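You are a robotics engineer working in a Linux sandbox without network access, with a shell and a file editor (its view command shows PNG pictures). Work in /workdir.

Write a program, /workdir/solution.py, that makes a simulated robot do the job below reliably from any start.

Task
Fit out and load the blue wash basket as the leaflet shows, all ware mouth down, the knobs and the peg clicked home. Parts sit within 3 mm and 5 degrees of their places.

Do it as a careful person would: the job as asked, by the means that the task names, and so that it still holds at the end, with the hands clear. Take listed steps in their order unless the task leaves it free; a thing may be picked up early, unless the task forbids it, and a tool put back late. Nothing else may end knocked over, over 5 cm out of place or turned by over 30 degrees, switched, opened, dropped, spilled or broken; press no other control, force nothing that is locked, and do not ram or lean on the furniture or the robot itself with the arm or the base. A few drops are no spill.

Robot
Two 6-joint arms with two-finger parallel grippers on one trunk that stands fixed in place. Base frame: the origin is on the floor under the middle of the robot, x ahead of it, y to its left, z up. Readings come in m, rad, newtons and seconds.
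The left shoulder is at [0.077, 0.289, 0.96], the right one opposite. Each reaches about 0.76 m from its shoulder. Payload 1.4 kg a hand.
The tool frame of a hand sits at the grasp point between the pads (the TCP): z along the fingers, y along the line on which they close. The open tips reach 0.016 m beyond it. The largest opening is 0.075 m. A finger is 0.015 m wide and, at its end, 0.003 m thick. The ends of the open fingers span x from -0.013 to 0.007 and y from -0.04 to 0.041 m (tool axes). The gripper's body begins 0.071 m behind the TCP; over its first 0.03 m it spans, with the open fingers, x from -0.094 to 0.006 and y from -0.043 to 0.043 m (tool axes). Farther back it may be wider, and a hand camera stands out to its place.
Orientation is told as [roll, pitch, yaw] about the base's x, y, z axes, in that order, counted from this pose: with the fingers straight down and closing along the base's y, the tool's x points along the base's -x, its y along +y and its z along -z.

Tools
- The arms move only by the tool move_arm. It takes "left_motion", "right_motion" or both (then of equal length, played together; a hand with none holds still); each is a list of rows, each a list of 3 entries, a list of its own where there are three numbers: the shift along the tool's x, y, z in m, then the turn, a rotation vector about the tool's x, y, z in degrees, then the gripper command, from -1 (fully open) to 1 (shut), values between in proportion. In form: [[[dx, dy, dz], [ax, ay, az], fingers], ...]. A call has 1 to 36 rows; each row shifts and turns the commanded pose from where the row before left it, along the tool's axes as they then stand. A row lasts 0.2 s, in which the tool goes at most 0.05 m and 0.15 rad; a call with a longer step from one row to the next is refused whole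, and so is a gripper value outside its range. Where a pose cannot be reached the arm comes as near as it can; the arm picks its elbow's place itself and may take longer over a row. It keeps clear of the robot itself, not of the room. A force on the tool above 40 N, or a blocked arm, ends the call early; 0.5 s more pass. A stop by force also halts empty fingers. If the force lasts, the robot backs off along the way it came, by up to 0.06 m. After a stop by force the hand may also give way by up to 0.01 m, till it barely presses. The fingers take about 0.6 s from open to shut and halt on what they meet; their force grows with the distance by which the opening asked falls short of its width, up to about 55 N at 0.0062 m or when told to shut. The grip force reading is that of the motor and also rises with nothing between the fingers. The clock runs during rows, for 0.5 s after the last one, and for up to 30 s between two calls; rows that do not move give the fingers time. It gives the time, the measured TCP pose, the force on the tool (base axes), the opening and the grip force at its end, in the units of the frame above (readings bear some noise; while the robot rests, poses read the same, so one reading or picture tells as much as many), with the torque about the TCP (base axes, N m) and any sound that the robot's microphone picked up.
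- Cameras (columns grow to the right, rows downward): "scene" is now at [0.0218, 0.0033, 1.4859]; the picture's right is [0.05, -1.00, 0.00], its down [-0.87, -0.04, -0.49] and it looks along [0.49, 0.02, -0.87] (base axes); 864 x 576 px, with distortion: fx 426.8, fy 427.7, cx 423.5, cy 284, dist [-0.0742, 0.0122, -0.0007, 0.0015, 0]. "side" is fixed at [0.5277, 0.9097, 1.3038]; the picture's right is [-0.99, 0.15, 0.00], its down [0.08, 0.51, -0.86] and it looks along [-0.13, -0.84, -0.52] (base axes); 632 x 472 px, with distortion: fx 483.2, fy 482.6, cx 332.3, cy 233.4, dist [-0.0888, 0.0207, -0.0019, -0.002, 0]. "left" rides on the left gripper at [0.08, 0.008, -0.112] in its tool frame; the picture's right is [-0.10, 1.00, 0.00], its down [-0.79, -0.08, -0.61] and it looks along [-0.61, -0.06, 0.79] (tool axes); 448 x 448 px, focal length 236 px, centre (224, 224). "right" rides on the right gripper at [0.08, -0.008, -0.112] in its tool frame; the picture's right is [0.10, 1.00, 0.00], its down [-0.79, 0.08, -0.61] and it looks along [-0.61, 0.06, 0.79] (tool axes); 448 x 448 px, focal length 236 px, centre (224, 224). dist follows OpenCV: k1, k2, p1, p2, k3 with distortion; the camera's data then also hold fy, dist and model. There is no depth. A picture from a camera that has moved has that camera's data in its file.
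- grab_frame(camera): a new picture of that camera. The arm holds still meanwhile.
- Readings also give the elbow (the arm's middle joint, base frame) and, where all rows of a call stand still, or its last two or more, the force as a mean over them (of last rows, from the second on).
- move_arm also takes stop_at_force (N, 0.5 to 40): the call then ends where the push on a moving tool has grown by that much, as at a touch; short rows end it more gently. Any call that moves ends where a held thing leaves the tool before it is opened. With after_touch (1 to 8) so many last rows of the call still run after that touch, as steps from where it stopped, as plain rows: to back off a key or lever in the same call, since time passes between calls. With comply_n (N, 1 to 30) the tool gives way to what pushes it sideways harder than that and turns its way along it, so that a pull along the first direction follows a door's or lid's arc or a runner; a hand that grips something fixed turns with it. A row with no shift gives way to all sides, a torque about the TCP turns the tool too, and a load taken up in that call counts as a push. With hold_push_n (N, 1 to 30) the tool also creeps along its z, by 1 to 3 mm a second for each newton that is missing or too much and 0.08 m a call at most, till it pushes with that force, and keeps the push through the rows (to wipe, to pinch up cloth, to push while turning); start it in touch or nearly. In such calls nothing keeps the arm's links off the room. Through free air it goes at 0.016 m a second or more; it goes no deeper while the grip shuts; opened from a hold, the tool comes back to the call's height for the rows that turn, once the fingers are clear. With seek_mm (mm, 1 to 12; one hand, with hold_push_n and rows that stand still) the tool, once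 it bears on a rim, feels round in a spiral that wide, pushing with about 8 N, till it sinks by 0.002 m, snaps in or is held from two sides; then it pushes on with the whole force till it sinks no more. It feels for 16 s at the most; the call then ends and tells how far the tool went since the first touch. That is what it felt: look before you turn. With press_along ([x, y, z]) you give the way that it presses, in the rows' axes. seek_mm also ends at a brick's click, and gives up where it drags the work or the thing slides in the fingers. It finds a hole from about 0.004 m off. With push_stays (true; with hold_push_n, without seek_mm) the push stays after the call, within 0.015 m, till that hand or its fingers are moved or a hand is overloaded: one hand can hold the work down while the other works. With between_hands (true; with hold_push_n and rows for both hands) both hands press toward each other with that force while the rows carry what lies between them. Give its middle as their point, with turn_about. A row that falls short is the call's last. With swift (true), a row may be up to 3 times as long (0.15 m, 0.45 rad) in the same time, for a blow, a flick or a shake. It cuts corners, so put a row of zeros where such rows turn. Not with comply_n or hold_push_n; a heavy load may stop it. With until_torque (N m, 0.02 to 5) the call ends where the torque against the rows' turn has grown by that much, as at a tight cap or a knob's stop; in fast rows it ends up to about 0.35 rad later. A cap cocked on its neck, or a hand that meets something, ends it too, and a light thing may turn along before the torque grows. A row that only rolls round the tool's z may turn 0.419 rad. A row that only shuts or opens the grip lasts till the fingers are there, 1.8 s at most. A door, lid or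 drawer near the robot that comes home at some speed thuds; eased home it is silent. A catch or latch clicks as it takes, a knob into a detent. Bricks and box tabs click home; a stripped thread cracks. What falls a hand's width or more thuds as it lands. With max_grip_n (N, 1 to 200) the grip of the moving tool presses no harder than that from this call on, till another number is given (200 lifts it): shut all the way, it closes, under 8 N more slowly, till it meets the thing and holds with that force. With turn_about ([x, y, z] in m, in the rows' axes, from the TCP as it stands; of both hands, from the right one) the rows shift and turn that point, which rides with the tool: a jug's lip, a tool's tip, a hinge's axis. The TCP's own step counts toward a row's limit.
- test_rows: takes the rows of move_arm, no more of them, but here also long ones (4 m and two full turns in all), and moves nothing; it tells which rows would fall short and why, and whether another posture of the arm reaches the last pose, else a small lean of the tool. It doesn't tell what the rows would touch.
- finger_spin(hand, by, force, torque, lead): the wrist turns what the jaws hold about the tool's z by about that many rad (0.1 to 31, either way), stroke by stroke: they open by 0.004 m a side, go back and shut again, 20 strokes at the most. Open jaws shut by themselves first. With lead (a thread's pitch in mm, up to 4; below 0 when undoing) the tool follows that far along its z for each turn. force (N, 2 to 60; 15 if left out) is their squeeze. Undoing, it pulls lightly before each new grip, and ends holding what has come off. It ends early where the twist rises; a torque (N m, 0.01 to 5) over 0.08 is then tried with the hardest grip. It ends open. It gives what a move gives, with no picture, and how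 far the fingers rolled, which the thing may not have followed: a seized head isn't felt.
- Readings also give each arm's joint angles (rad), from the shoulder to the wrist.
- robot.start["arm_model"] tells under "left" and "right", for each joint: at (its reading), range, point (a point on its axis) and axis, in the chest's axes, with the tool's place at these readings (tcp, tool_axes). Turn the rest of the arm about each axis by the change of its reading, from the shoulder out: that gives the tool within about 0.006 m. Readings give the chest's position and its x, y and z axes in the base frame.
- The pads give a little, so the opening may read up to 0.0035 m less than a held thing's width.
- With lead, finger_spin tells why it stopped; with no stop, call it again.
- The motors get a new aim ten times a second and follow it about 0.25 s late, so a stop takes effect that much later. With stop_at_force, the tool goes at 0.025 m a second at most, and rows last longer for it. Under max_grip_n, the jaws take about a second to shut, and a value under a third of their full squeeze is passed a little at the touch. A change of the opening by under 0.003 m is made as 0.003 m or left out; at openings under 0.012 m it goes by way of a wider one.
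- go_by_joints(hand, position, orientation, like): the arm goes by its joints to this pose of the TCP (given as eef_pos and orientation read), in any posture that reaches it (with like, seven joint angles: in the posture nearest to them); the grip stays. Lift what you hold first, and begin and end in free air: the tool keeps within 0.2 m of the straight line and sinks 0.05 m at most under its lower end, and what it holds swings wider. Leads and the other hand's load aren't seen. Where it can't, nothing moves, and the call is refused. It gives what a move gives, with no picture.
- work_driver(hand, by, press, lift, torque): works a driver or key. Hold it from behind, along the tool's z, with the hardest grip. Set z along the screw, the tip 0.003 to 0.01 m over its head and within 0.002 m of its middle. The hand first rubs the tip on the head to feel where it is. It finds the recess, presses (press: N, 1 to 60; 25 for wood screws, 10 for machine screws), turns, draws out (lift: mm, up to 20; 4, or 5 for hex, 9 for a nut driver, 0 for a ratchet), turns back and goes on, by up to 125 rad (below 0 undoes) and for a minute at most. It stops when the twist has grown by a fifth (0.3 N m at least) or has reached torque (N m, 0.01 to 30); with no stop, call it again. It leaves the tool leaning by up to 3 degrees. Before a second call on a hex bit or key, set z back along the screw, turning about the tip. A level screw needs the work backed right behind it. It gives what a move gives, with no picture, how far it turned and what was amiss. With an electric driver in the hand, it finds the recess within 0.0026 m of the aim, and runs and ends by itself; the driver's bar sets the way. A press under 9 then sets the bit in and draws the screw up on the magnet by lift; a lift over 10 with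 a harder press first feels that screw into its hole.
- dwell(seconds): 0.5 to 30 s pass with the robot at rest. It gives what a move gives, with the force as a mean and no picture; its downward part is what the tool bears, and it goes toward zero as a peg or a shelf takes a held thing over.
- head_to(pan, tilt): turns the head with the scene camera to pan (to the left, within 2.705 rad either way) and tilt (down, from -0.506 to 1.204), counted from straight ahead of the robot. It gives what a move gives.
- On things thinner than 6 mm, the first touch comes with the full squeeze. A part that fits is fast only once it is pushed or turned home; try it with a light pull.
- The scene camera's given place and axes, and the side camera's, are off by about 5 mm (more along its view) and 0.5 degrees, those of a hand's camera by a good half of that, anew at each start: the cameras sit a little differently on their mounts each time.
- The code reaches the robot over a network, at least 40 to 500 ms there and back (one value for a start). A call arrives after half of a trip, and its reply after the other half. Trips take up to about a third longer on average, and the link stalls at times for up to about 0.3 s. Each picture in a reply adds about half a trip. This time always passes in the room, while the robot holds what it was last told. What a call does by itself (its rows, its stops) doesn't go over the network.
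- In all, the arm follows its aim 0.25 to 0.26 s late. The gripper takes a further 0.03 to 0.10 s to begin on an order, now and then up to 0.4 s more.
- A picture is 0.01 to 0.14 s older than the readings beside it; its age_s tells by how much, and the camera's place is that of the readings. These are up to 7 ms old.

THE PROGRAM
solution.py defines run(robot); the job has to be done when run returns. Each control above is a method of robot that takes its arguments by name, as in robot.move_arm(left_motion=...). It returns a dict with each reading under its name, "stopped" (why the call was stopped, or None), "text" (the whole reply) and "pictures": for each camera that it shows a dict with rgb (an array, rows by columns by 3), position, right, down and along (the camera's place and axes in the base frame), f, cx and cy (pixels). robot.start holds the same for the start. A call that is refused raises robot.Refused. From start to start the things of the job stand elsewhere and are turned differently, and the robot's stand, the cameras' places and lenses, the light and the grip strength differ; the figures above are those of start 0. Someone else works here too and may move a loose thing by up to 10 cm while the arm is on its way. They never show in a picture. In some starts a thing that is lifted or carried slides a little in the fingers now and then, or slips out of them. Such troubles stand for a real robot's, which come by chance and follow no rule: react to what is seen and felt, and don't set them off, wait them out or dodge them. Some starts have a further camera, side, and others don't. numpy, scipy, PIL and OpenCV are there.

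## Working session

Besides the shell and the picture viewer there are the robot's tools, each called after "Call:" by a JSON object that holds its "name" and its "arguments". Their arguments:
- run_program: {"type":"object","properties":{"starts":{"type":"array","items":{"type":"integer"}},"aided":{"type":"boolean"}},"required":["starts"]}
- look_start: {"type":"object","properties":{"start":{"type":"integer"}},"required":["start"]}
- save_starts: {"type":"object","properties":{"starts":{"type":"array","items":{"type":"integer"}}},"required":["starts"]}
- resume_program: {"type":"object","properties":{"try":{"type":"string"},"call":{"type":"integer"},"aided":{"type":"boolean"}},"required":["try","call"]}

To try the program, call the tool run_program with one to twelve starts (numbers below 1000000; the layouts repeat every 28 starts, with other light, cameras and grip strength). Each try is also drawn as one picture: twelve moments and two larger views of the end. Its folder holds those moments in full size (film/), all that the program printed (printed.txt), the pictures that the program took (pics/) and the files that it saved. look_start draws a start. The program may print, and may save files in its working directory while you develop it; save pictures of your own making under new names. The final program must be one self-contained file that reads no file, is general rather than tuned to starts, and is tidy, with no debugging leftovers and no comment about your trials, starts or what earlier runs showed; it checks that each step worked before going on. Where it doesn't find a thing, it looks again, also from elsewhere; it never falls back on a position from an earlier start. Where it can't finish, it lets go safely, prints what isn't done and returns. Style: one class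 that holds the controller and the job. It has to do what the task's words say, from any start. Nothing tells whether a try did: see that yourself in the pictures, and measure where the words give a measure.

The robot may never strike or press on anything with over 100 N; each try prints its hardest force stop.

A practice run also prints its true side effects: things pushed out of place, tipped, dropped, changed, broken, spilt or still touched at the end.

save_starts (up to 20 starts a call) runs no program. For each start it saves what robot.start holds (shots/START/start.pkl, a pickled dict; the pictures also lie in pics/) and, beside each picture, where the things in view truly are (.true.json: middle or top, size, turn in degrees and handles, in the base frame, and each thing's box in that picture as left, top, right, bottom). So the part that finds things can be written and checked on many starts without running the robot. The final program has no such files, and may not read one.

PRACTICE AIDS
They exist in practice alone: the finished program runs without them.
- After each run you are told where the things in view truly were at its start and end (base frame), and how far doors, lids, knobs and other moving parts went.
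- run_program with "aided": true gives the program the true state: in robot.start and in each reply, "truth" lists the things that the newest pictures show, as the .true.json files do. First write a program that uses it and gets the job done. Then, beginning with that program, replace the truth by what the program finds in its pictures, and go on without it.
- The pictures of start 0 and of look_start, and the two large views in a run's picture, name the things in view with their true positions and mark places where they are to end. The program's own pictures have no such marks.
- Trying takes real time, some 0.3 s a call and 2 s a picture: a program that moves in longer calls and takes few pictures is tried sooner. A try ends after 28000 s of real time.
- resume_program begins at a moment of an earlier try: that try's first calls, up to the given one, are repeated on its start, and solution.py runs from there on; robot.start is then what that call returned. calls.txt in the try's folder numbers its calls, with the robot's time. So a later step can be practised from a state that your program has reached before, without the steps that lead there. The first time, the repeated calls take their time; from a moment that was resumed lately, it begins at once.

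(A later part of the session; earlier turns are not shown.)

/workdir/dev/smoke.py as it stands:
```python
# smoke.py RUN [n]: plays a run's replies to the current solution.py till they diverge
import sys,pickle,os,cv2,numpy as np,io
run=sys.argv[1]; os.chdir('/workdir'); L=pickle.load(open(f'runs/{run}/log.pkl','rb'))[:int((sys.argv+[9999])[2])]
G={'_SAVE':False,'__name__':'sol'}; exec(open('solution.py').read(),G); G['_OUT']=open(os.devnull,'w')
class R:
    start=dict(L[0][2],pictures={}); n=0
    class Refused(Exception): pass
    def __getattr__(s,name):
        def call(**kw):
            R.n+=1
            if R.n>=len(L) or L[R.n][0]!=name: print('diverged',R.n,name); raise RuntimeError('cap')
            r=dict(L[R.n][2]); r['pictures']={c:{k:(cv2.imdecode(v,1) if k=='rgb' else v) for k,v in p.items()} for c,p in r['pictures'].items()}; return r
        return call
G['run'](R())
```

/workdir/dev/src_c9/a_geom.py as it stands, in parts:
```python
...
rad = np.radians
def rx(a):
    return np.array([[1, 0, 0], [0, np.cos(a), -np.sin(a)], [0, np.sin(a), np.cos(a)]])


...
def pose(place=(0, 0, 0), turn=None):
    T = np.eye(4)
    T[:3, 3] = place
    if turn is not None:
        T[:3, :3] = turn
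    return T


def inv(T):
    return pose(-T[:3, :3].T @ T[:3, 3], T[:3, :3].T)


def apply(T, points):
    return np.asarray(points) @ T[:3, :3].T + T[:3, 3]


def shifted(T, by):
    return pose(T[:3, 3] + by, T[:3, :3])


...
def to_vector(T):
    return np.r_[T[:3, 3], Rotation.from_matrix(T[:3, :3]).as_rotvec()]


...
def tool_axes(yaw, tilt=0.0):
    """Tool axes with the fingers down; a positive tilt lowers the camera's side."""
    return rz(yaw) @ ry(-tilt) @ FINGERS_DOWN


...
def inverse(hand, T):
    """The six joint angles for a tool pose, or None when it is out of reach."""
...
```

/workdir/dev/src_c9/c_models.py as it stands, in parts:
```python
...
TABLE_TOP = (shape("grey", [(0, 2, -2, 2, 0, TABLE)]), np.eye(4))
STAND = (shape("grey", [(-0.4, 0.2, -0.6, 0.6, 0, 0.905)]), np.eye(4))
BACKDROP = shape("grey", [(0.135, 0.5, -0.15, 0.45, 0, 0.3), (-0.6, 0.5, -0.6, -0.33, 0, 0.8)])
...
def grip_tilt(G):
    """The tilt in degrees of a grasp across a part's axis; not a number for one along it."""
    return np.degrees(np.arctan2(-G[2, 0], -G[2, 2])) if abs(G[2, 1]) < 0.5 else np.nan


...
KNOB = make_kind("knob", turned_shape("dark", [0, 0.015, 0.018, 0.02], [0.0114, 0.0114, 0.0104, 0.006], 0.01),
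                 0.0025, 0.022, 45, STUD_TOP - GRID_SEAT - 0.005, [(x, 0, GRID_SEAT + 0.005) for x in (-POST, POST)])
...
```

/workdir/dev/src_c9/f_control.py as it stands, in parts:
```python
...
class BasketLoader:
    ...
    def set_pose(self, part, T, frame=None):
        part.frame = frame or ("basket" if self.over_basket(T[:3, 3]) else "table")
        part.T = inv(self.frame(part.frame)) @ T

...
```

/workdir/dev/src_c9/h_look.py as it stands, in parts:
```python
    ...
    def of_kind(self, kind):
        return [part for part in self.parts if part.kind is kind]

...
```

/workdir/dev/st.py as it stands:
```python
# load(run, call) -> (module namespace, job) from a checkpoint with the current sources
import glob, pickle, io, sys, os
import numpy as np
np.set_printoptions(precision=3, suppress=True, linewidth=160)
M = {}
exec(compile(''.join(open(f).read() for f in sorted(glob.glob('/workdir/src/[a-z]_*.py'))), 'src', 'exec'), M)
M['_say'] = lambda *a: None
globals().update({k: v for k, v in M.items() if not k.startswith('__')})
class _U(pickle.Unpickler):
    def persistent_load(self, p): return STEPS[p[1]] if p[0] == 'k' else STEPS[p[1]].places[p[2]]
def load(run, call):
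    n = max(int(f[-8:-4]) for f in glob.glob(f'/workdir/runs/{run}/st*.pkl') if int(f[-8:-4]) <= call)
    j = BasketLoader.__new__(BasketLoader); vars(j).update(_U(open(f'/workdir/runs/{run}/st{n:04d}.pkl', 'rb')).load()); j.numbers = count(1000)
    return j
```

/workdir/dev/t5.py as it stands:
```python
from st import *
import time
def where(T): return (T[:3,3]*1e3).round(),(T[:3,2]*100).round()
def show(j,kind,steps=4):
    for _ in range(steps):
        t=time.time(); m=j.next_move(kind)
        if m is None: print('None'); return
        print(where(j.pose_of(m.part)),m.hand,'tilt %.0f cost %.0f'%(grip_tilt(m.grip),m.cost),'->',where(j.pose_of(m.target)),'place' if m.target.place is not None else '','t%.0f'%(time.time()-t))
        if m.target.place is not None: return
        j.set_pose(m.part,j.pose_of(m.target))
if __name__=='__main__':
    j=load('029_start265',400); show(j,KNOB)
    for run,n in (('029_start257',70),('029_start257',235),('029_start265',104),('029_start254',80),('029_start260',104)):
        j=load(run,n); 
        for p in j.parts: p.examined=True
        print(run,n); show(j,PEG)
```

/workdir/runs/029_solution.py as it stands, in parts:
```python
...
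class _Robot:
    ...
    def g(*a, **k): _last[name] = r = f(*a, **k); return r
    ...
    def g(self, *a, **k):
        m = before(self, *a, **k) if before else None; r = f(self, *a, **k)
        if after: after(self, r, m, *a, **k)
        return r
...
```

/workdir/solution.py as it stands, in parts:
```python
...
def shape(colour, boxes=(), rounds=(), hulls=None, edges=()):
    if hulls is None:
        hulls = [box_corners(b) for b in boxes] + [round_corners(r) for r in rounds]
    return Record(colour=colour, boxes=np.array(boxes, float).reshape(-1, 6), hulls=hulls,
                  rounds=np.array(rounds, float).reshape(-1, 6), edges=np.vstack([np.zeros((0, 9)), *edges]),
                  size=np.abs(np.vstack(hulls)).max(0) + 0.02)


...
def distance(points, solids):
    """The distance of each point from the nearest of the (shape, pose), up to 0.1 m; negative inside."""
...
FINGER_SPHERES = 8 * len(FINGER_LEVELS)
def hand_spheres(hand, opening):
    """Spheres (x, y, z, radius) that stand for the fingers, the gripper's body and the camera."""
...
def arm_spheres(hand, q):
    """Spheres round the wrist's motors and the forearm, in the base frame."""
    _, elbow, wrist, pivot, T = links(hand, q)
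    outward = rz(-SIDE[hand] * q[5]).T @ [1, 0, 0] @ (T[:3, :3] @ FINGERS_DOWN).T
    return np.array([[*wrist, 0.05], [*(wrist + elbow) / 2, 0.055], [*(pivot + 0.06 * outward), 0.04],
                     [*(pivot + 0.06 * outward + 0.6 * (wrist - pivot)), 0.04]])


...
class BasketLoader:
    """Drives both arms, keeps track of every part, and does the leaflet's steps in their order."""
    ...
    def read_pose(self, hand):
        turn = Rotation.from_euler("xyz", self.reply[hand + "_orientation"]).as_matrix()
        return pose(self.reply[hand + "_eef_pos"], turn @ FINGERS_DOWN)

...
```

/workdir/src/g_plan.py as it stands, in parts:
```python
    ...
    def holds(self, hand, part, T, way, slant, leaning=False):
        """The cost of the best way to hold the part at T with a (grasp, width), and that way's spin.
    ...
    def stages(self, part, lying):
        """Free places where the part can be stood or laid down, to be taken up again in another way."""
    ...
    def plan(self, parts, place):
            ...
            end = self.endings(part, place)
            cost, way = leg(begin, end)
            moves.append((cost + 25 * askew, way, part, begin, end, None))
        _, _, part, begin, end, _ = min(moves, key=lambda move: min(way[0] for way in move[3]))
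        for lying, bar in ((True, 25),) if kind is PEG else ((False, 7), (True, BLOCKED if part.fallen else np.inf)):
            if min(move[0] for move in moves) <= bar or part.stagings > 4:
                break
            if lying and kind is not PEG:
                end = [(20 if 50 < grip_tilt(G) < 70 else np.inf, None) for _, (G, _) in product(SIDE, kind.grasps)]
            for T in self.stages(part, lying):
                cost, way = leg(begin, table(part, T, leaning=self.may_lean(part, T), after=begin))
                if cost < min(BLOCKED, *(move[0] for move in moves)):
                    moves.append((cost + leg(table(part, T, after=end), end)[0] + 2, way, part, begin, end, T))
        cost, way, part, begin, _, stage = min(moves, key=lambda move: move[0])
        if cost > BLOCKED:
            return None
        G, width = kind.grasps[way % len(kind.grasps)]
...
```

```bash
cd /workdir/dev; cat > t2.py <<'EOF'
from st import *
j=load('029_start265',400); part=[p for p in j.of_kind(KNOB) if p.place is None][0]
print(part.examined, part.stagings, part.fallen)
for T in j.stages(part,True)[::4]:
    print(T[:3,3],T[:3,2],[round(float(j.holds('right',part,T,g,0.05)[0]),1) for g in KNOB.grasps[-2:]],[round(float(j.holds('right',part,T,g,0.05)[0]),1) for g in KNOB.grasps if 50<grip_tilt(g[0])<70])
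EOF
export OMP_NUM_THREADS=1; python3 t2.py
```

```text
True 0 True
[0.263 0.01  0.751] [1. 0. 0.] [inf, 1.0] [inf, inf, 177.7, 159.9]
[0.263 0.01  0.751] [-0.5    0.866  0.   ] [148.6, inf] [592.9, 560.7, 468.5, 391.6]
[0.263 0.01  0.751] [-0.5   -0.866  0.   ] [139.6, 149.3] [inf, inf, inf, inf]
[ 0.324 -0.069  0.759] [1. 0. 0.] [149.2, 2.0] [inf, inf, inf, 148.1]
[ 0.324 -0.069  0.759] [-0.5    0.866  0.   ] [131.9, inf] [248.3, 236.0, 222.0, 207.1]
[ 0.324 -0.069  0.759] [-0.5   -0.866  0.   ] [1.1, 131.0] [inf, inf, inf, inf]
[0.263 0.07  0.751] [1. 0. 0.] [inf, 3.6] [inf, inf, inf, inf]
[0.263 0.07  0.751] [-0.5    0.866  0.   ] [148.7, inf] [inf, inf, inf, inf]
[0.263 0.07  0.751] [-0.5   -0.866  0.   ] [139.9, 149.8] [inf, inf, inf, inf]
[ 0.324 -0.129  0.759] [1. 0. 0.] [4.0, 4.3] [inf, inf, 168.1, 164.6]
[ 0.324 -0.129  0.759] [-0.5    0.866  0.   ] [25.5, inf] [251.3, 237.6, 222.4, 206.3]
[ 0.324 -0.129  0.759] [-0.5   -0.866  0.   ] [2.3, 3.5] [inf, inf, inf, inf]
[0.263 0.15  0.751] [1. 0. 0.] [inf, 1.1] [inf, inf, inf, inf]
[0.263 0.15  0.751] [-0.5    0.866  0.   ] [255.0, inf] [inf, inf, inf, inf]
[0.263 0.15  0.751] [-0.5   -0.866  0.   ] [140.2, 150.4] [inf, inf, inf, inf]
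[ 0.324 -0.189  0.759] [1. 0. 0.] [5.3, 1.8] [inf, 171.3, 170.6, 170.8]
[ 0.324 -0.189  0.759] [-0.5    0.866  0.   ] [1.0, inf] [252.5, 236.8, 219.9, 202.5]
[ 0.324 -0.189  0.759] [-0.5   -0.866  0.   ] [149.7, 3.8] [inf, inf, inf, inf]
```

```bash
cd /workdir/dev; sed -i 's/20 if 50 < grip_tilt(G) < 70 else/20 if 50 < grip_tilt(G) < 80 else/' ../src/g_plan.py; cat > t6.py <<'EOF'
from t5 import *
j=load('029_start265',400); show(j,KNOB,5)
for run,n in (('029_start265',400),('029_start264',400),('029_start252',500)):
  for kind in (KNOB,):
    for T in (pose([0.33,-0.2,0.758],rx(np.pi)),):
      j=load(run,n); p=j.of_kind(KNOB)[0]
      for q in j.of_kind(KNOB)[1:]: j.parts.remove(q)
      p.place=None; p.tried=[]; p.stagings=0; p.examined=True; T=shifted(j.trays[0][1]@pose([-0.164,0,0.018],rx(np.pi)),[0,0,0]); j.set_pose(p,T); print(run); show(j,KNOB,5)
EOF
export OMP_NUM_THREADS=1; python3 t6.py | sed 's/array//g'
```

```text
(([253., -55., 751.]), ([-97.,  26.,  -3.])) right tilt nan cost 83 -> (([ 324., -189.,  759.]), ([-87.,  50.,   0.]))  t6
(([ 324., -189.,  759.]), ([-87.,  50.,   0.])) right tilt 75 cost 40 -> (([ 324., -129.,  758.]), ([  0.,   0., 100.]))  t5
(([ 324., -129.,  758.]), ([  0.,   0., 100.])) right tilt 10 cost 3 -> (([406.,  -4., 835.]), ([  0.,   0., 100.])) place t2
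029_start265
(([ 305., -160.,  758.]), ([   0.,   -0., -100.])) right tilt 150 cost 63 -> (([ 324., -189.,  761.]), ([  0.,  88., -47.]))  t15
(([ 324., -189.,  761.]), ([  0.,  88., -47.])) right tilt 75 cost 43 -> (([324., -69., 758.]), ([  0.,   0., 100.]))  t6
(([324., -69., 758.]), ([  0.,   0., 100.])) left tilt -0 cost 3 -> (([400., 219., 835.]), ([  0.,   0., 100.])) place t3
029_start264
(([ 409., -169.,  758.]), ([  -0.,   -0., -100.])) right tilt 135 cost 34 -> (([ 408., -199.,  759.]), ([  0., 100.,   0.]))  t13
(([ 408., -199.,  759.]), ([  0., 100.,   0.])) right tilt 75 cost 11 -> (([409., -79., 758.]), ([  0.,   0., 100.]))  t5
(([409., -79., 758.]), ([  0.,   0., 100.])) left tilt 10 cost 3 -> (([452., 206., 835.]), ([  0.,   0., 100.])) place t2
029_start252
(([ 354., -261.,  758.]), ([   0.,   -0., -100.])) right tilt -135 cost 37 -> (([ 353., -291.,  761.]), ([ -0., -88., -47.]))  t18
(([ 353., -291.,  761.]), ([ -0., -88., -47.])) right tilt 75 cost 19 -> (([332., 209., 750.]), ([  0.,   0., 100.]))  t6
(([332., 209., 750.]), ([  0.,   0., 100.])) left tilt -0 cost 2 -> (([400., 117., 835.]), ([  0.,   0., 100.])) place t3
```

```bash
cd /workdir; cat > dev/probe.py <<'EOF'

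def run(robot):
    j = BasketLoader(robot); PL=(shape("grey", [(-0.4, 0.15, -0.6, 0.6, 0.0, 0.9)]), np.eye(4))
    hand='right'
    for y, z, yaw, tilt in ((-0.06,0.78,0,0),(-0.06,0.78,0,-15),(-0.12,0.78,60,0),(-0.2,0.78,0,20),(-0.05,0.78,90,0),(-0.05,0.78,150,0)):
        T0 = pose([0.33,y,z+0.1], tool_axes(rad(yaw), rad(tilt)))
        out=[]
        for x in np.arange(0.34,0.17,-0.01):
            T = pose([x,y,z], T0[:3,:3]); q=inverse(hand,T)
            if q is None: break
            own=hand_spheres(hand,0.075); sp=np.vstack([np.c_[apply(T,own[:,:3]),own[:,3]],arm_spheres(hand,q)])
            d=distance(sp[:,:3],[PL])-sp[:,3]
            rows=[]; last=j.read_pose(hand)
            for X in (T0, pose([0.33,y,z],T0[:3,:3]), T):
                s=to_vector(inv(last)@X); rows.append([s[:3].tolist(), np.degrees(s[3:]).tolist(), -1]); last=X
            t=robot.test_rows(right_motion=rows)['text']
            bad='body' in t or 'short' in t and 'no row' not in t.lower()
            out.append((round(x,2), round(float(d.min()),3), int(d.argmin()-FINGER_SPHERES)))
            if bad: break
        print(y,yaw,tilt,out[-2:], t[-260:].replace('\n',' '))
EOF
cat src/[a-z]_*.py dev/probe.py > solution.py; sed -n '/^def to_vector/,/^def [a-z]/p' src/a_geom.py
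```

```text
def to_vector(T):
    return np.r_[T[:3, 3], Rotation.from_matrix(T[:3, :3]).as_rotvec()]


def yaw_of(T):
```

Call:
{"name": "run_program", "arguments": {"starts": [265]}}

```text
start 265: the program ran to its end; ended at 9 s after 75 calls; force stops 0; side effects: none; picture: runs/030_start265/film.png
truly, at the start (base frame, m): wash basket middle [0.459, 0.142, 0.789], turned 21.0 degrees; lower divider middle [0.301, 0.453, 0.767], turned -92.0 degrees; upper divider middle [0.369, 0.45, 0.767], turned -92.0 degrees; lower divider middle [0.335, 0.452, 0.767], turned -92.0 degrees; upper divider middle [0.403, 0.449, 0.767], turned -92.0 degrees; sauce pot middle [0.468, -0.16, 0.779], turned -90.0 degrees; sauce pot middle [0.385, -0.077, 0.779], turned -90.0 degrees; sauce pot middle [0.551, -0.243, 0.779], turned -90.0 degrees; tasting cup middle [0.385, -0.243, 0.781], turned -90.0 degrees; tasting cup middle [0.551, -0.077, 0.781], turned -90.0 degrees; tasting cup middle [0.385, -0.16, 0.781], turned -90.0 degrees; milk pot middle [0.468, -0.243, 0.779], turned -90.0 degrees; milk pot middle [0.468, -0.077, 0.779], turned -90.0 degrees; milk pot middle [0.551, -0.16, 0.779], turned -90.0 degrees; hold-down grid middle [0.598, 0.502, 0.761], turned -19.0 degrees; lock knob middle [0.257, -0.054, 0.751], turned 76.0 degrees
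truly, at the end (base frame, m): wash basket middle [0.459, 0.142, 0.789], turned 21.0 degrees; lower divider middle [0.301, 0.453, 0.767], turned -92.0 degrees; upper divider middle [0.369, 0.45, 0.767], turned -92.0 degrees; lower divider middle [0.335, 0.452, 0.767], turned -92.0 degrees; upper divider middle [0.403, 0.449, 0.767], turned -92.0 degrees; sauce pot middle [0.468, -0.16, 0.779], turned -90.0 degrees; sauce pot middle [0.385, -0.077, 0.779], turned -90.0 degrees; sauce pot middle [0.551, -0.243, 0.779], turned -90.0 degrees; tasting cup middle [0.385, -0.243, 0.781], turned -90.0 degrees; tasting cup middle [0.551, -0.077, 0.781], turned -90.0 degrees; tasting cup middle [0.385, -0.16, 0.781], turned -90.0 degrees; milk pot middle [0.468, -0.243, 0.779], turned -90.0 degrees; milk pot middle [0.468, -0.077, 0.779], turned -90.0 degrees; milk pot middle [0.551, -0.16, 0.779], turned -90.0 degrees; hold-down grid middle [0.598, 0.502, 0.761], turned -19.0 degrees; lock knob middle [0.257, -0.054, 0.751], turned 76.0 degrees
-0.06 0 0 [(np.float64(0.19), -0.01, 14), (np.float64(0.18), -0.01, 13)] every row is in reach
-0.06 0 -15 [(np.float64(0.19), 0.007, 14), (np.float64(0.18), 0.002, 14)] every row is in reach
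-0.12 60 0 [(np.float64(0.22), 0.01, -5), (np.float64(0.21), 0.0, -5)] right hand would fall short: row 3 (row 3: the arm would meet the robot's body; short by 0.011 m and 0.0 rad; no clear posture reaches the last pose from here; it does with the tool turned by [-0.07, 0.244, 0.0] rad about the base axes)
-0.2 0 20 [(np.float64(0.3), 0.006, 15), (np.float64(0.29), -0.004, 15)] right hand would fall short: row 3 (row 3: the arm would meet the robot's body; short by 0.01 m and 0.0 rad; no clear posture reaches the last pose from here; it does with the tool turned by [-0.175, 0.192, -0.07] rad about the base axes)
-0.05 90 0 [(np.float64(0.23), 0.014, -7), (np.float64(0.22), 0.004, -7)] right hand would fall short: row 3 (row 3: the arm would meet the robot's body; short by 0.009 m and 0.0 rad; no clear posture reaches the last pose from here; it does with the tool turned by [-0.192, 0.192, 0.0] rad about the base axes)
-0.05 150 0 [(np.float64(0.28), 0.027, 2), (np.float64(0.27), 0.017, 2)] right hand would fall short: row 3 (row 3: the arm would meet the robot's body; short by 0.005 m and 0.0 rad; no clear posture reaches the last pose from here; it does with the tool turned by [-0.227, 0.122, 0.0] rad about the base axes)
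```

```bash
cd /workdir; sed -i 's/(-0.4, 0.2, -0.6, 0.6, 0, 0.905)/(-0.4, 0.18, -0.6, 0.6, 0, 0.905)/' src/c_models.py; export OMP_NUM_THREADS=1; (cd dev; python3 t6.py | sed 's/array//g' | head -3); cat dev/inj.py; CAP=700 HOOK=dev/inj.py ./dev.sh pe,gr,kn; cp solution.py runs/031_solution.py; python3 dev/smoke.py 028_start230 130 | tail -3
```

```text
(([253., -55., 751.]), ([-97.,  26.,  -3.])) right tilt nan cost 83 -> (([ 324., -189.,  759.]), ([-87.,  50.,   0.]))  t7
(([ 324., -189.,  759.]), ([-87.,  50.,   0.])) right tilt 75 cost 40 -> (([ 324., -129.,  758.]), ([  0.,   0., 100.]))  t7
(([ 324., -129.,  758.]), ([  0.,   0., 100.])) right tilt 10 cost 3 -> (([406.,  -4., 835.]), ([  0.,   0., 100.])) place t2
_INJECT={'pe':(4,8,.35),'gr':(4,8,.25),'kn':(4,8,.4)}
diverged 68 grab_frame
cpu 50 calls 68
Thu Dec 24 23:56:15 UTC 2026
```

Call:
{"name": "run_program", "arguments": {"starts": [293,285,268,269,270,271,272,273,274,275,276,277]}}

```text
start 293: the program ran to its end; ended at 831 s after 373 calls; force stops 0; side effects: none; picture: runs/031_start293/film.png
truly, at the start (base frame, m): wash basket middle [0.459, 0.142, 0.789], turned 21.0 degrees; lower divider middle [0.301, 0.453, 0.767], turned -92.0 degrees; upper divider middle [0.369, 0.45, 0.767], turned -92.0 degrees; lower divider middle [0.335, 0.452, 0.767], turned -92.0 degrees; upper divider middle [0.403, 0.449, 0.767], turned -92.0 degrees; sauce pot middle [0.468, -0.16, 0.779], turned -90.0 degrees; sauce pot middle [0.385, -0.077, 0.779], turned -90.0 degrees; sauce pot middle [0.551, -0.243, 0.779], turned -90.0 degrees; tasting cup middle [0.385, -0.243, 0.781], turned -90.0 degrees; tasting cup middle [0.551, -0.077, 0.781], turned -90.0 degrees; tasting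 cup middle [0.385, -0.16, 0.781], turned -90.0 degrees; milk pot middle [0.468, -0.243, 0.779], turned -90.0 degrees; milk pot middle [0.468, -0.077, 0.779], turned -90.0 degrees; milk pot middle [0.551, -0.16, 0.779], turned -90.0 degrees; hold-down grid middle [0.598, 0.502, 0.761], turned -19.0 degrees; lock knob middle [0.257, -0.054, 0.751], turned 76.0 degrees
truly, at the end (base frame, m): wash basket middle [0.397, 0.109, 0.789], turned -89.0 degrees; lower divider middle [0.301, 0.453, 0.767], turned -92.0 degrees; upper divider middle [0.369, 0.45, 0.767], turned -92.0 degrees; lower divider middle [0.335, 0.452, 0.767], turned -92.0 degrees; upper divider middle [0.403, 0.449, 0.767], turned -92.0 degrees; sauce pot middle [0.468, -0.16, 0.779], turned -90.0 degrees; sauce pot middle [0.385, -0.077, 0.779], turned -90.0 degrees; sauce pot middle [0.551, -0.243, 0.779], turned -90.0 degrees; tasting cup middle [0.385, -0.243, 0.781], turned -90.0 degrees; tasting cup middle [0.551, -0.077, 0.781], turned -90.0 degrees; tasting cup middle [0.385, -0.16, 0.781], turned -90.0 degrees; milk pot middle [0.468, -0.243, 0.779], turned -90.0 degrees; milk pot middle [0.468, -0.077, 0.779], turned -90.0 degrees; milk pot middle [0.551, -0.16, 0.779], turned -90.0 degrees; hold-down grid middle [0.408, 0.108, 0.833], turned -89.0 degrees; lock knob middle [0.41, -0.002, 0.835], turned -130.0 degrees
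Not done: 2 x lower divider
Not done: 2 x upper divider
Not done: 3 x sauce pot
Not done: 3 x tasting cup
Not done: 3 x milk pot
cpu 199 calls 373

start 285: the program ran to its end; ended at 602 s after 295 calls; force stops 0; side effects: none; picture: runs/031_start285/film.png
truly, at the start (base frame, m): wash basket middle [0.49, 0.147, 0.789], turned 170.0 degrees; lower divider middle [0.4, 0.452, 0.767], turned -90.0 degrees; upper divider middle [0.468, 0.452, 0.767], turned -90.0 degrees; lower divider middle [0.434, 0.452, 0.767], turned -90.0 degrees; upper divider middle [0.502, 0.452, 0.767], turned -90.0 degrees; sauce pot middle [0.568, -0.16, 0.779], turned -90.0 degrees; sauce pot middle [0.485, -0.077, 0.779], turned -90.0 degrees; sauce pot middle [0.651, -0.243, 0.779], turned -90.0 degrees; tasting cup middle [0.485, -0.243, 0.781], turned -90.0 degrees; tasting cup middle [0.651, -0.077, 0.781], turned -90.0 degrees; tasting cup middle [0.485, -0.16, 0.781], turned -90.0 degrees; milk pot middle [0.568, -0.243, 0.779], turned -90.0 degrees; milk pot middle [0.568, -0.077, 0.779], turned -90.0 degrees; milk pot middle [0.651, -0.16, 0.779], turned -90.0 degrees; hold-down grid middle [0.615, 0.453, 0.761], turned -90.0 degrees; lock knob middle [0.362, -0.113, 0.75], turned -105.0 degrees
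truly, at the end (base frame, m): wash basket middle [0.432, 0.099, 0.789], turned -91.0 degrees; lower divider middle [0.4, 0.452, 0.767], turned -90.0 degrees; upper divider middle [0.468, 0.452, 0.767], turned -90.0 degrees; lower divider middle [0.434, 0.452, 0.767], turned -90.0 degrees; upper divider middle [0.502, 0.452, 0.767], turned -90.0 degrees; sauce pot middle [0.568, -0.16, 0.779], turned -90.0 degrees; sauce pot middle [0.485, -0.077, 0.779], turned -90.0 degrees; sauce pot middle [0.651, -0.243, 0.779], turned -90.0 degrees; tasting cup middle [0.485, -0.243, 0.781], turned -90.0 degrees; tasting cup middle [0.651, -0.077, 0.781], turned -90.0 degrees; tasting cup middle [0.485, -0.16, 0.781], turned -90.0 degrees; milk pot middle [0.568, -0.243, 0.779], turned -90.0 degrees; milk pot middle [0.568, -0.077, 0.779], turned -90.0 degrees; milk pot middle [0.651, -0.16, 0.779], turned -90.0 degrees; hold-down grid middle [0.443, 0.098, 0.833], turned -91.0 degrees; lock knob middle [0.444, 0.21, 0.835], turned -108.0 degrees
Not done: 1 x peg
Not done: 2 x lower divider
Not done: 2 x upper divider
Not done: 3 x sauce pot
Not done: 3 x tasting cup
Not done: 3 x milk pot
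cpu 109 calls 295

start 268: the program ran to its end; ended at 502 s after 249 calls; force stops 0; side effects: none; picture: runs/031_start268/film.png
truly, at the start (base frame, m): wash basket middle [0.447, 0.165, 0.789], turned -179.0 degrees; lower divider middle [0.35, 0.445, 0.767], turned -90.0 degrees; upper divider middle [0.418, 0.445, 0.767], turned -90.0 degrees; lower divider middle [0.384, 0.445, 0.767], turned -90.0 degrees; upper divider middle [0.452, 0.445, 0.767], turned -90.0 degrees; sauce pot middle [0.521, -0.154, 0.779], turned -87.0 degrees; sauce pot middle [0.434, -0.076, 0.779], turned -87.0 degrees; sauce pot middle [0.609, -0.232, 0.779], turned -87.0 degrees; tasting cup middle [0.443, -0.241, 0.781], turned -87.0 degrees; tasting cup middle [0.6, -0.066, 0.781], turned -87.0 degrees; tasting cup middle [0.439, -0.158, 0.781], turned -87.0 degrees; milk pot middle [0.526, -0.237, 0.779], turned -87.0 degrees; milk pot middle [0.517, -0.071, 0.779], turned -87.0 degrees; milk pot middle [0.604, -0.149, 0.779], turned -87.0 degrees; hold-down grid middle [0.579, 0.475, 0.761], turned 93.0 degrees; lock knob middle [0.362, -0.045, 0.758], turned 86.0 degrees
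truly, at the end (base frame, m): wash basket middle [0.39, 0.114, 0.789], turned -92.0 degrees; lower divider middle [0.35, 0.445, 0.767], turned -90.0 degrees; upper divider middle [0.418, 0.445, 0.767], turned -90.0 degrees; lower divider middle [0.384, 0.445, 0.767], turned -90.0 degrees; upper divider middle [0.452, 0.445, 0.767], turned -90.0 degrees; sauce pot middle [0.521, -0.154, 0.779], turned -87.0 degrees; sauce pot middle [0.434, -0.076, 0.779], turned -87.0 degrees; sauce pot middle [0.609, -0.232, 0.779], turned -87.0 degrees; tasting cup middle [0.443, -0.241, 0.781], turned -87.0 degrees; tasting cup middle [0.599, -0.066, 0.781], turned -87.0 degrees; tasting cup middle [0.439, -0.159, 0.781], turned -87.0 degrees; milk pot middle [0.526, -0.237, 0.779], turned -87.0 degrees; milk pot middle [0.517, -0.071, 0.779], turned -87.0 degrees; milk pot middle [0.604, -0.149, 0.779], turned -87.0 degrees; hold-down grid middle [0.401, 0.113, 0.833], turned 88.0 degrees; lock knob middle [0.404, 0.225, 0.835], turned 168.0 degrees
Not done: 2 x lower divider
Not done: 2 x upper divider
Not done: 3 x sauce pot
Not done: 3 x tasting cup
Not done: 3 x milk pot
cpu 114 calls 249

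start 269: the program ran to its end; ended at 611 s after 271 calls; force stops 0; side effects: none; picture: runs/031_start269/film.png
truly, at the start (base frame, m): wash basket middle [0.414, 0.153, 0.789], turned 70.0 degrees; lower divider middle [0.311, 0.456, 0.767], turned -89.0 degrees; upper divider middle [0.379, 0.457, 0.767], turned -89.0 degrees; lower divider middle [0.345, 0.457, 0.767], turned -89.0 degrees; upper divider middle [0.413, 0.458, 0.767], turned -89.0 degrees; sauce pot middle [0.468, -0.16, 0.779], turned -90.0 degrees; sauce pot middle [0.385, -0.077, 0.779], turned -90.0 degrees; sauce pot middle [0.551, -0.243, 0.779], turned -90.0 degrees; tasting cup middle [0.385, -0.243, 0.781], turned -90.0 degrees; tasting cup middle [0.551, -0.077, 0.781], turned -90.0 degrees; tasting cup middle [0.385, -0.16, 0.781], turned -90.0 degrees; milk pot middle [0.468, -0.243, 0.779], turned -90.0 degrees; milk pot middle [0.468, -0.077, 0.779], turned -90.0 degrees; milk pot middle [0.551, -0.16, 0.779], turned -90.0 degrees; hold-down grid middle [0.6, 0.487, 0.761], turned 177.0 degrees; lock knob middle [0.31, -0.077, 0.758], turned -90.0 degrees
truly, at the end (base frame, m): wash basket middle [0.398, 0.104, 0.789], turned -91.0 degrees; lower divider middle [0.311, 0.456, 0.767], turned -89.0 degrees; upper divider middle [0.379, 0.457, 0.767], turned -89.0 degrees; lower divider middle [0.345, 0.457, 0.767], turned -89.0 degrees; upper divider middle [0.413, 0.458, 0.767], turned -89.0 degrees; sauce pot middle [0.468, -0.16, 0.779], turned -90.0 degrees; sauce pot middle [0.385, -0.077, 0.779], turned -90.0 degrees; sauce pot middle [0.551, -0.243, 0.779], turned -90.0 degrees; tasting cup middle [0.385, -0.243, 0.781], turned -90.0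 degrees; tasting cup middle [0.551, -0.077, 0.781], turned -90.0 degrees; tasting cup middle [0.385, -0.16, 0.781], turned -90.0 degrees; milk pot middle [0.468, -0.243, 0.779], turned -90.0 degrees; milk pot middle [0.468, -0.077, 0.779], turned -90.0 degrees; milk pot middle [0.551, -0.16, 0.779], turned -90.0 degrees; hold-down grid middle [0.408, 0.103, 0.833], turned 89.0 degrees; lock knob middle [0.41, 0.215, 0.835], turned -30.0 degrees
Not done: 2 x lower divider
Not done: 2 x upper divider
Not done: 3 x sauce pot
Not done: 3 x tasting cup
Not done: 3 x milk pot
cpu 117 calls 271

start 270: the program ran to its end; ended at 551 s after 268 calls; force stops 0; side effects: none; picture: runs/031_start270/film.png
truly, at the start (base frame, m): wash basket middle [0.403, 0.166, 0.789], turned 0.0 degrees; lower divider middle [0.35, 0.445, 0.767], turned -90.0 degrees; upper divider middle [0.418, 0.445, 0.767], turned -90.0 degrees; lower divider middle [0.384, 0.445, 0.767], turned -90.0 degrees; upper divider middle [0.452, 0.445, 0.767], turned -90.0 degrees; sauce pot middle [0.53, -0.158, 0.779], turned -87.0 degrees; sauce pot middle [0.443, -0.078, 0.779], turned -87.0 degrees; sauce pot middle [0.616, -0.237, 0.779], turned -87.0 degrees; tasting cup middle [0.451, -0.244, 0.781], turned -87.0 degrees; tasting cup middle [0.609, -0.071, 0.781], turned -87.0 degrees; tasting cup middle [0.447, -0.161, 0.781], turned -87.0 degrees; milk pot middle [0.533, -0.241, 0.779], turned -87.0 degrees; milk pot middle [0.526, -0.075, 0.779], turned -87.0 degrees; milk pot middle [0.613, -0.154, 0.779], turned -87.0 degrees; hold-down grid middle [0.565, 0.445, 0.761], turned -90.0 degrees; lock knob middle [0.37, -0.051, 0.758], turned -48.0 degrees
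truly, at the end (base frame, m): wash basket middle [0.393, 0.106, 0.789], turned -89.0 degrees; lower divider middle [0.35, 0.445, 0.767], turned -90.0 degrees; upper divider middle [0.418, 0.445, 0.767], turned -90.0 degrees; lower divider middle [0.384, 0.445, 0.767], turned -90.0 degrees; upper divider middle [0.452, 0.445, 0.767], turned -90.0 degrees; sauce pot middle [0.53, -0.157, 0.779], turned -87.0 degrees; sauce pot middle [0.443, -0.078, 0.779], turned -87.0 degrees; sauce pot middle [0.616, -0.237, 0.779], turned -87.0 degrees; tasting cup middle [0.45, -0.244, 0.781], turned -87.0 degrees; tasting cup middle [0.609, -0.071, 0.781], turned -87.0 degrees; tasting cup middle [0.447, -0.161, 0.781], turned -87.0 degrees; milk pot middle [0.533, -0.24, 0.779], turned -87.0 degrees; milk pot middle [0.526, -0.074, 0.779], turned -87.0 degrees; milk pot middle [0.612, -0.154, 0.779], turned -87.0 degrees; hold-down grid middle [0.404, 0.105, 0.833], turned -89.0 degrees; lock knob middle [0.401, 0.218, 0.835], turned 17.0 degrees
Not done: 2 x lower divider
Not done: 2 x upper divider
Not done: 3 x sauce pot
Not done: 3 x tasting cup
Not done: 3 x milk pot
cpu 119 calls 268

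start 271: the program ran to its end; ended at 584 s after 234 calls; force stops 0; side effects: none; picture: runs/031_start271/film.png
truly, at the start (base frame, m): wash basket middle [0.489, 0.12, 0.789], turned -92.0 degrees; lower divider middle [0.349, 0.399, 0.767], turned -90.0 degrees; upper divider middle [0.417, 0.4, 0.767], turned -90.0 degrees; lower divider middle [0.383, 0.399, 0.767], turned -90.0 degrees; upper divider middle [0.451, 0.4, 0.767], turned -90.0 degrees; sauce pot middle [0.518, -0.21, 0.779], turned -90.0 degrees; sauce pot middle [0.435, -0.127, 0.779], turned -90.0 degrees; sauce pot middle [0.601, -0.293, 0.779], turned -90.0 degrees; tasting cup middle [0.435, -0.293, 0.781], turned -90.0 degrees; tasting cup middle [0.601, -0.127, 0.781], turned -90.0 degrees; tasting cup middle [0.435, -0.21, 0.781], turned -90.0 degrees; milk pot middle [0.518, -0.293, 0.779], turned -90.0 degrees; milk pot middle [0.518, -0.127, 0.779], turned -90.0 degrees; milk pot middle [0.601, -0.21, 0.779], turned -90.0 degrees; hold-down grid middle [0.598, 0.468, 0.761], turned 108.0 degrees; lock knob middle [0.311, -0.223, 0.75], turned -144.0 degrees
truly, at the end (base frame, m): wash basket middle [0.391, 0.053, 0.789], turned -89.0 degrees; lower divider middle [0.349, 0.399, 0.767], turned -90.0 degrees; upper divider middle [0.417, 0.4, 0.767], turned -90.0 degrees; lower divider middle [0.383, 0.399, 0.767], turned -90.0 degrees; upper divider middle [0.451, 0.4, 0.767], turned -90.0 degrees; sauce pot middle [0.518, -0.21, 0.779], turned -90.0 degrees; sauce pot middle [0.435, -0.127, 0.779], turned -90.0 degrees; sauce pot middle [0.601, -0.293, 0.779], turned -90.0 degrees; tasting cup middle [0.435, -0.293, 0.781], turned -90.0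 degrees; tasting cup middle [0.601, -0.127, 0.781], turned -90.0 degrees; tasting cup middle [0.435, -0.21, 0.781], turned -90.0 degrees; milk pot middle [0.518, -0.293, 0.779], turned -90.0 degrees; milk pot middle [0.518, -0.127, 0.779], turned -90.0 degrees; milk pot middle [0.601, -0.21, 0.779], turned -90.0 degrees; hold-down grid middle [0.402, 0.054, 0.833], turned 91.0 degrees; lock knob middle [0.403, -0.058, 0.835], turned -123.0 degrees
Not done: 2 x lower divider
Not done: 2 x upper divider
Not done: 3 x sauce pot
Not done: 3 x tasting cup
Not done: 3 x milk pot
cpu 114 calls 234

start 272: the program ran to its end; ended at 1131 s after 609 calls; force stops 0; side effects: wb peg on the floor; picture: runs/031_start272/film.png
truly, at the start (base frame, m): wash basket middle [0.521, 0.035, 0.789], turned -96.0 degrees; lower divider middle [0.4, 0.345, 0.767], turned -90.0 degrees; upper divider middle [0.468, 0.345, 0.767], turned -90.0 degrees; lower divider middle [0.434, 0.345, 0.767], turned -90.0 degrees; upper divider middle [0.502, 0.345, 0.767], turned -90.0 degrees; sauce pot middle [0.568, -0.26, 0.779], turned -90.0 degrees; sauce pot middle [0.485, -0.177, 0.779], turned -90.0 degrees; sauce pot middle [0.651, -0.343, 0.779], turned -90.0 degrees; tasting cup middle [0.485, -0.343, 0.781], turned -90.0 degrees; tasting cup middle [0.651, -0.177, 0.781], turned -90.0 degrees; tasting cup middle [0.485, -0.26, 0.781], turned -90.0 degrees; milk pot middle [0.568, -0.343, 0.779], turned -90.0 degrees; milk pot middle [0.568, -0.177, 0.779], turned -90.0 degrees; milk pot middle [0.651, -0.26, 0.779], turned -90.0 degrees; hold-down grid middle [0.63, 0.36, 0.761], turned 92.0 degrees; lock knob middle [0.369, -0.117, 0.751], turned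 24.0 degrees
truly, at the end (base frame, m): wash basket middle [0.436, 0.024, 0.789], turned -91.0 degrees; lower divider middle [0.4, 0.345, 0.767], turned -90.0 degrees; upper divider middle [0.468, 0.345, 0.767], turned -90.0 degrees; lower divider middle [0.434, 0.345, 0.767], turned -90.0 degrees; upper divider middle [0.502, 0.345, 0.767], turned -90.0 degrees; sauce pot middle [0.568, -0.26, 0.779], turned -90.0 degrees; sauce pot middle [0.485, -0.177, 0.779], turned -90.0 degrees; sauce pot middle [0.651, -0.343, 0.779], turned -90.0 degrees; tasting cup middle [0.485, -0.343, 0.781], turned -90.0 degrees; tasting cup middle [0.651, -0.177, 0.781], turned -90.0 degrees; tasting cup middle [0.485, -0.26, 0.781], turned -90.0 degrees; milk pot middle [0.568, -0.343, 0.779], turned -90.0 degrees; milk pot middle [0.568, -0.177, 0.779], turned -90.0 degrees; milk pot middle [0.651, -0.26, 0.779], turned -90.0 degrees; hold-down grid middle [0.447, 0.023, 0.833], turned 89.0 degrees; lock knob middle [0.445, -0.088, 0.835], turned -104.0 degrees
Not done: 1 x peg
Not done: 2 x lower divider
Not done: 2 x upper divider
Not done: 3 x sauce pot
Not done: 3 x tasting cup
Not done: 3 x milk pot
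cpu 225 calls 609

start 273: the program ran to its end; ended at 688 s after 317 calls; force stops 0; side effects: none; picture: runs/031_start273/film.png
truly, at the start (base frame, m): wash basket middle [0.517, 0.035, 0.789], turned 177.0 degrees; lower divider middle [0.407, 0.381, 0.767], turned -93.0 degrees; upper divider middle [0.475, 0.377, 0.767], turned -93.0 degrees; lower divider middle [0.441, 0.379, 0.767], turned -93.0 degrees; upper divider middle [0.509, 0.375, 0.767], turned -93.0 degrees; sauce pot middle [0.568, -0.26, 0.779], turned -90.0 degrees; sauce pot middle [0.485, -0.177, 0.779], turned -90.0 degrees; sauce pot middle [0.651, -0.343, 0.779], turned -90.0 degrees; tasting cup middle [0.485, -0.343, 0.781], turned -90.0 degrees; tasting cup middle [0.651, -0.177, 0.781], turned -90.0 degrees; tasting cup middle [0.485, -0.26, 0.781], turned -90.0 degrees; milk pot middle [0.568, -0.343, 0.779], turned -90.0 degrees; milk pot middle [0.568, -0.177, 0.779], turned -90.0 degrees; milk pot middle [0.651, -0.26, 0.779], turned -90.0 degrees; hold-down grid middle [0.68, 0.424, 0.761], turned -165.0 degrees; lock knob middle [0.364, -0.177, 0.754], turned -12.0 degrees
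truly, at the end (base frame, m): wash basket middle [0.437, 0.0, 0.789], turned -91.0 degrees; lower divider middle [0.407, 0.381, 0.767], turned -93.0 degrees; upper divider middle [0.475, 0.377, 0.767], turned -93.0 degrees; lower divider middle [0.441, 0.379, 0.767], turned -93.0 degrees; upper divider middle [0.509, 0.375, 0.767], turned -93.0 degrees; sauce pot middle [0.568, -0.26, 0.779], turned -90.0 degrees; sauce pot middle [0.485, -0.177, 0.779], turned -90.0 degrees; sauce pot middle [0.651, -0.343, 0.779], turned -90.0 degrees; tasting cup middle [0.485, -0.343, 0.781], turned -90.0 degrees; tasting cup middle [0.651, -0.177, 0.781], turned -90.0 degrees; tasting cup middle [0.485, -0.26, 0.781], turned -90.0 degrees; milk pot middle [0.568, -0.343, 0.779], turned -90.0 degrees; milk pot middle [0.568, -0.177, 0.779], turned -90.0 degrees; milk pot middle [0.651, -0.26, 0.779], turned -90.0 degrees; hold-down grid middle [0.447, 0.0, 0.833], turned 89.0 degrees; lock knob middle [0.445, -0.111, 0.835], turned -11.0 degrees
Not done: 2 x lower divider
Not done: 2 x upper divider
Not done: 3 x sauce pot
Not done: 3 x tasting cup
Not done: 3 x milk pot
cpu 167 calls 317

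start 274: the program ran to its end; ended at 491 s after 207 calls; force stops 0; side effects: wb knob0 on the floor; picture: runs/031_start274/film.png
truly, at the start (base frame, m): wash basket middle [0.503, 0.12, 0.789], turned -177.0 degrees; lower divider middle [0.454, 0.407, 0.767], turned -93.0 degrees; upper divider middle [0.521, 0.404, 0.767], turned -93.0 degrees; lower divider middle [0.488, 0.405, 0.767], turned -93.0 degrees; upper divider middle [0.555, 0.402, 0.767], turned -93.0 degrees; sauce pot middle [0.618, -0.21, 0.779], turned -90.0 degrees; sauce pot middle [0.535, -0.127, 0.779], turned -90.0 degrees; sauce pot middle [0.701, -0.293, 0.779], turned -90.0 degrees; tasting cup middle [0.535, -0.293, 0.781], turned -90.0 degrees; tasting cup middle [0.701, -0.127, 0.781], turned -90.0 degrees; tasting cup middle [0.535, -0.21, 0.781], turned -90.0 degrees; milk pot middle [0.618, -0.293, 0.779], turned -90.0 degrees; milk pot middle [0.618, -0.127, 0.779], turned -90.0 degrees; milk pot middle [0.701, -0.21, 0.779], turned -90.0 degrees; hold-down grid middle [0.668, 0.397, 0.761], turned -93.0 degrees; lock knob middle [0.412, -0.192, 0.75], turned 143.0 degrees
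truly, at the end (base frame, m): wash basket middle [0.487, 0.042, 0.789], turned -92.0 degrees; lower divider middle [0.454, 0.407, 0.767], turned -93.0 degrees; upper divider middle [0.521, 0.404, 0.767], turned -93.0 degrees; lower divider middle [0.488, 0.405, 0.767], turned -93.0 degrees; upper divider middle [0.555, 0.402, 0.767], turned -93.0 degrees; sauce pot middle [0.618, -0.21, 0.779], turned -90.0 degrees; sauce pot middle [0.535, -0.127, 0.779], turned -90.0 degrees; sauce pot middle [0.701, -0.293, 0.779], turned -90.0 degrees; tasting cup middle [0.535, -0.293, 0.781], turned -90.0 degrees; tasting cup middle [0.701, -0.127, 0.781], turned -90.0 degrees; tasting cup middle [0.535, -0.21, 0.781], turned -90.0 degrees; milk pot middle [0.618, -0.293, 0.779], turned -90.0 degrees; milk pot middle [0.618, -0.127, 0.779], turned -90.0 degrees; milk pot middle [0.701, -0.21, 0.779], turned -90.0 degrees; hold-down grid middle [0.498, 0.041, 0.833], turned -92.0 degrees; lock knob middle [0.355, -0.262, 0.011], turned 19.0 degrees
Not done: 1 x peg
Not done: 2 x lower divider
Not done: 2 x upper divider
Not done: 3 x sauce pot
Not done: 3 x tasting cup
Not done: 3 x milk pot
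Not done: 1 x knob
cpu 154 calls 207

start 275: the program ran to its end; ended at 1027 s after 701 calls; force stops 0; side effects: wb knob0 is still touched; picture: runs/031_start275/film.png
truly, at the start (base frame, m): wash basket middle [0.482, -0.012, 0.789], turned 149.0 degrees; lower divider middle [0.415, 0.298, 0.767], turned -90.0 degrees; upper divider middle [0.483, 0.298, 0.767], turned -90.0 degrees; lower divider middle [0.449, 0.298, 0.767], turned -90.0 degrees; upper divider middle [0.517, 0.299, 0.767], turned -90.0 degrees; sauce pot middle [0.568, -0.31, 0.779], turned -90.0 degrees; sauce pot middle [0.485, -0.227, 0.779], turned -90.0 degrees; sauce pot middle [0.651, -0.393, 0.779], turned -90.0 degrees; tasting cup middle [0.485, -0.393, 0.781], turned -90.0 degrees; tasting cup middle [0.651, -0.227, 0.781], turned -90.0 degrees; tasting cup middle [0.485, -0.31, 0.781], turned -90.0 degrees; milk pot middle [0.568, -0.393, 0.779], turned -90.0 degrees; milk pot middle [0.568, -0.227, 0.779], turned -90.0 degrees; milk pot middle [0.651, -0.31, 0.779], turned -90.0 degrees; hold-down grid middle [0.663, 0.342, 0.761], turned -88.0 degrees; lock knob middle [0.41, -0.227, 0.758], turned -90.0 degrees
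truly, at the end (base frame, m): wash basket middle [0.425, -0.005, 0.789], turned -88.0 degrees; lower divider middle [0.415, 0.298, 0.767], turned -90.0 degrees; upper divider middle [0.483, 0.298, 0.767], turned -90.0 degrees; lower divider middle [0.449, 0.298, 0.767], turned -90.0 degrees; upper divider middle [0.517, 0.299, 0.767], turned -90.0 degrees; sauce pot middle [0.568, -0.31, 0.779], turned -90.0 degrees; sauce pot middle [0.485, -0.227, 0.779], turned -90.0 degrees; sauce pot middle [0.651, -0.393, 0.779], turned -90.0 degrees; tasting cup middle [0.485, -0.393, 0.781], turned -90.0 degrees; tasting cup middle [0.651, -0.227, 0.781], turned -90.0 degrees; tasting cup middle [0.485, -0.31, 0.781], turned -90.0 degrees; milk pot middle [0.568, -0.393, 0.779], turned -90.0 degrees; milk pot middle [0.568, -0.227, 0.779], turned -90.0 degrees; milk pot middle [0.651, -0.31, 0.779], turned -90.0 degrees; hold-down grid middle [0.436, -0.006, 0.833], turned -88.0 degrees; lock knob middle [0.434, 0.108, 0.855], turned -58.0 degrees
cpu 190 calls 701

start 276: the program ran to its end; ended at 613 s after 270 calls; force stops 0; side effects: none; picture: runs/031_start276/film.png
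truly, at the start (base frame, m): wash basket middle [0.437, 0.156, 0.789], turned -86.0 degrees; lower divider middle [0.308, 0.442, 0.767], turned -90.0 degrees; upper divider middle [0.376, 0.443, 0.767], turned -90.0 degrees; lower divider middle [0.342, 0.442, 0.767], turned -90.0 degrees; upper divider middle [0.41, 0.443, 0.767], turned -90.0 degrees; sauce pot middle [0.475, -0.143, 0.779], turned -96.0 degrees; sauce pot middle [0.402, -0.052, 0.779], turned -96.0 degrees; sauce pot middle [0.549, -0.235, 0.779], turned -96.0 degrees; tasting cup middle [0.384, -0.217, 0.781], turned -96.0 degrees; tasting cup middle [0.567, -0.07, 0.781], turned -96.0 degrees; tasting cup middle [0.393, -0.134, 0.781], turned -96.0 degrees; milk pot middle [0.466, -0.226, 0.779], turned -96.0 degrees; milk pot middle [0.484, -0.061, 0.779], turned -96.0 degrees; milk pot middle [0.558, -0.152, 0.779], turned -96.0 degrees; hold-down grid middle [0.522, 0.512, 0.761], turned -93.0 degrees; lock knob middle [0.311, -0.029, 0.758], turned -130.0 degrees
truly, at the end (base frame, m): wash basket middle [0.393, 0.132, 0.789], turned -90.0 degrees; lower divider middle [0.308, 0.442, 0.767], turned -90.0 degrees; upper divider middle [0.376, 0.443, 0.767], turned -90.0 degrees; lower divider middle [0.342, 0.442, 0.767], turned -90.0 degrees; upper divider middle [0.41, 0.443, 0.767], turned -90.0 degrees; sauce pot middle [0.475, -0.143, 0.779], turned -96.0 degrees; sauce pot middle [0.402, -0.052, 0.779], turned -96.0 degrees; sauce pot middle [0.549, -0.235, 0.779], turned -96.0 degrees; tasting cup middle [0.384, -0.217, 0.781], turned -96.0 degrees; tasting cup middle [0.567, -0.07, 0.781], turned -96.0 degrees; tasting cup middle [0.393, -0.134, 0.781], turned -96.0 degrees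; milk pot middle [0.466, -0.226, 0.779], turned -96.0 degrees; milk pot middle [0.484, -0.061, 0.779], turned -96.0 degrees; milk pot middle [0.558, -0.152, 0.779], turned -96.0 degrees; hold-down grid middle [0.404, 0.131, 0.833], turned -90.0 degrees; lock knob middle [0.403, 0.244, 0.835], turned -72.0 degrees
Not done: 2 x lower divider
Not done: 2 x upper divider
Not done: 3 x sauce pot
Not done: 3 x tasting cup
Not done: 3 x milk pot
cpu 128 calls 270

start 277: the program ran to its end; ended at 610 s after 291 calls; force stops 0; side effects: none; picture: runs/031_start277/film.png
truly, at the start (base frame, m): wash basket middle [0.559, 0.098, 0.789], turned 174.0 degrees; lower divider middle [0.398, 0.402, 0.767], turned -83.0 degrees; upper divider middle [0.466, 0.41, 0.767], turned -83.0 degrees; lower divider middle [0.432, 0.406, 0.767], turned -83.0 degrees; upper divider middle [0.5, 0.414, 0.767], turned -83.0 degrees; sauce pot middle [0.584, -0.205, 0.779], turned -90.0 degrees; sauce pot middle [0.501, -0.123, 0.779], turned -90.0 degrees; sauce pot middle [0.667, -0.288, 0.779], turned -90.0 degrees; tasting cup middle [0.501, -0.289, 0.781], turned -90.0 degrees; tasting cup middle [0.667, -0.122, 0.781], turned -90.0 degrees; tasting cup middle [0.501, -0.206, 0.781], turned -90.0 degrees; milk pot middle [0.584, -0.288, 0.779], turned -90.0 degrees; milk pot middle [0.584, -0.122, 0.779], turned -90.0 degrees; milk pot middle [0.667, -0.205, 0.779], turned -90.0 degrees; hold-down grid middle [0.612, 0.428, 0.761], turned -83.0 degrees; lock knob middle [0.402, -0.109, 0.758], turned 101.0 degrees
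truly, at the end (base frame, m): wash basket middle [0.448, 0.049, 0.789], turned -91.0 degrees; lower divider middle [0.398, 0.402, 0.767], turned -83.0 degrees; upper divider middle [0.466, 0.41, 0.767], turned -83.0 degrees; lower divider middle [0.432, 0.406, 0.767], turned -83.0 degrees; upper divider middle [0.5, 0.414, 0.767], turned -83.0 degrees; sauce pot middle [0.584, -0.205, 0.779], turned -90.0 degrees; sauce pot middle [0.5, -0.123, 0.779], turned -90.0 degrees; sauce pot middle [0.667, -0.288, 0.779], turned -90.0 degrees; tasting cup middle [0.501, -0.289, 0.781], turned -90.0 degrees; tasting cup middle [0.666, -0.122, 0.781], turned -90.0 degrees; tasting cup middle [0.501, -0.206, 0.781], turned -90.0 degrees; milk pot middle [0.584, -0.288, 0.779], turned -90.0 degrees; milk pot middle [0.583, -0.122, 0.779], turned -90.0 degrees; milk pot middle [0.667, -0.205, 0.779], turned -90.0 degrees; hold-down grid middle [0.458, 0.048, 0.833], turned -90.0 degrees; lock knob middle [0.46, 0.161, 0.835], turned 98.0 degrees
Not done: 2 x lower divider
Not done: 2 x upper divider
Not done: 3 x sauce pot
Not done: 3 x tasting cup
Not done: 3 x milk pot
cpu 134 calls 291
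```

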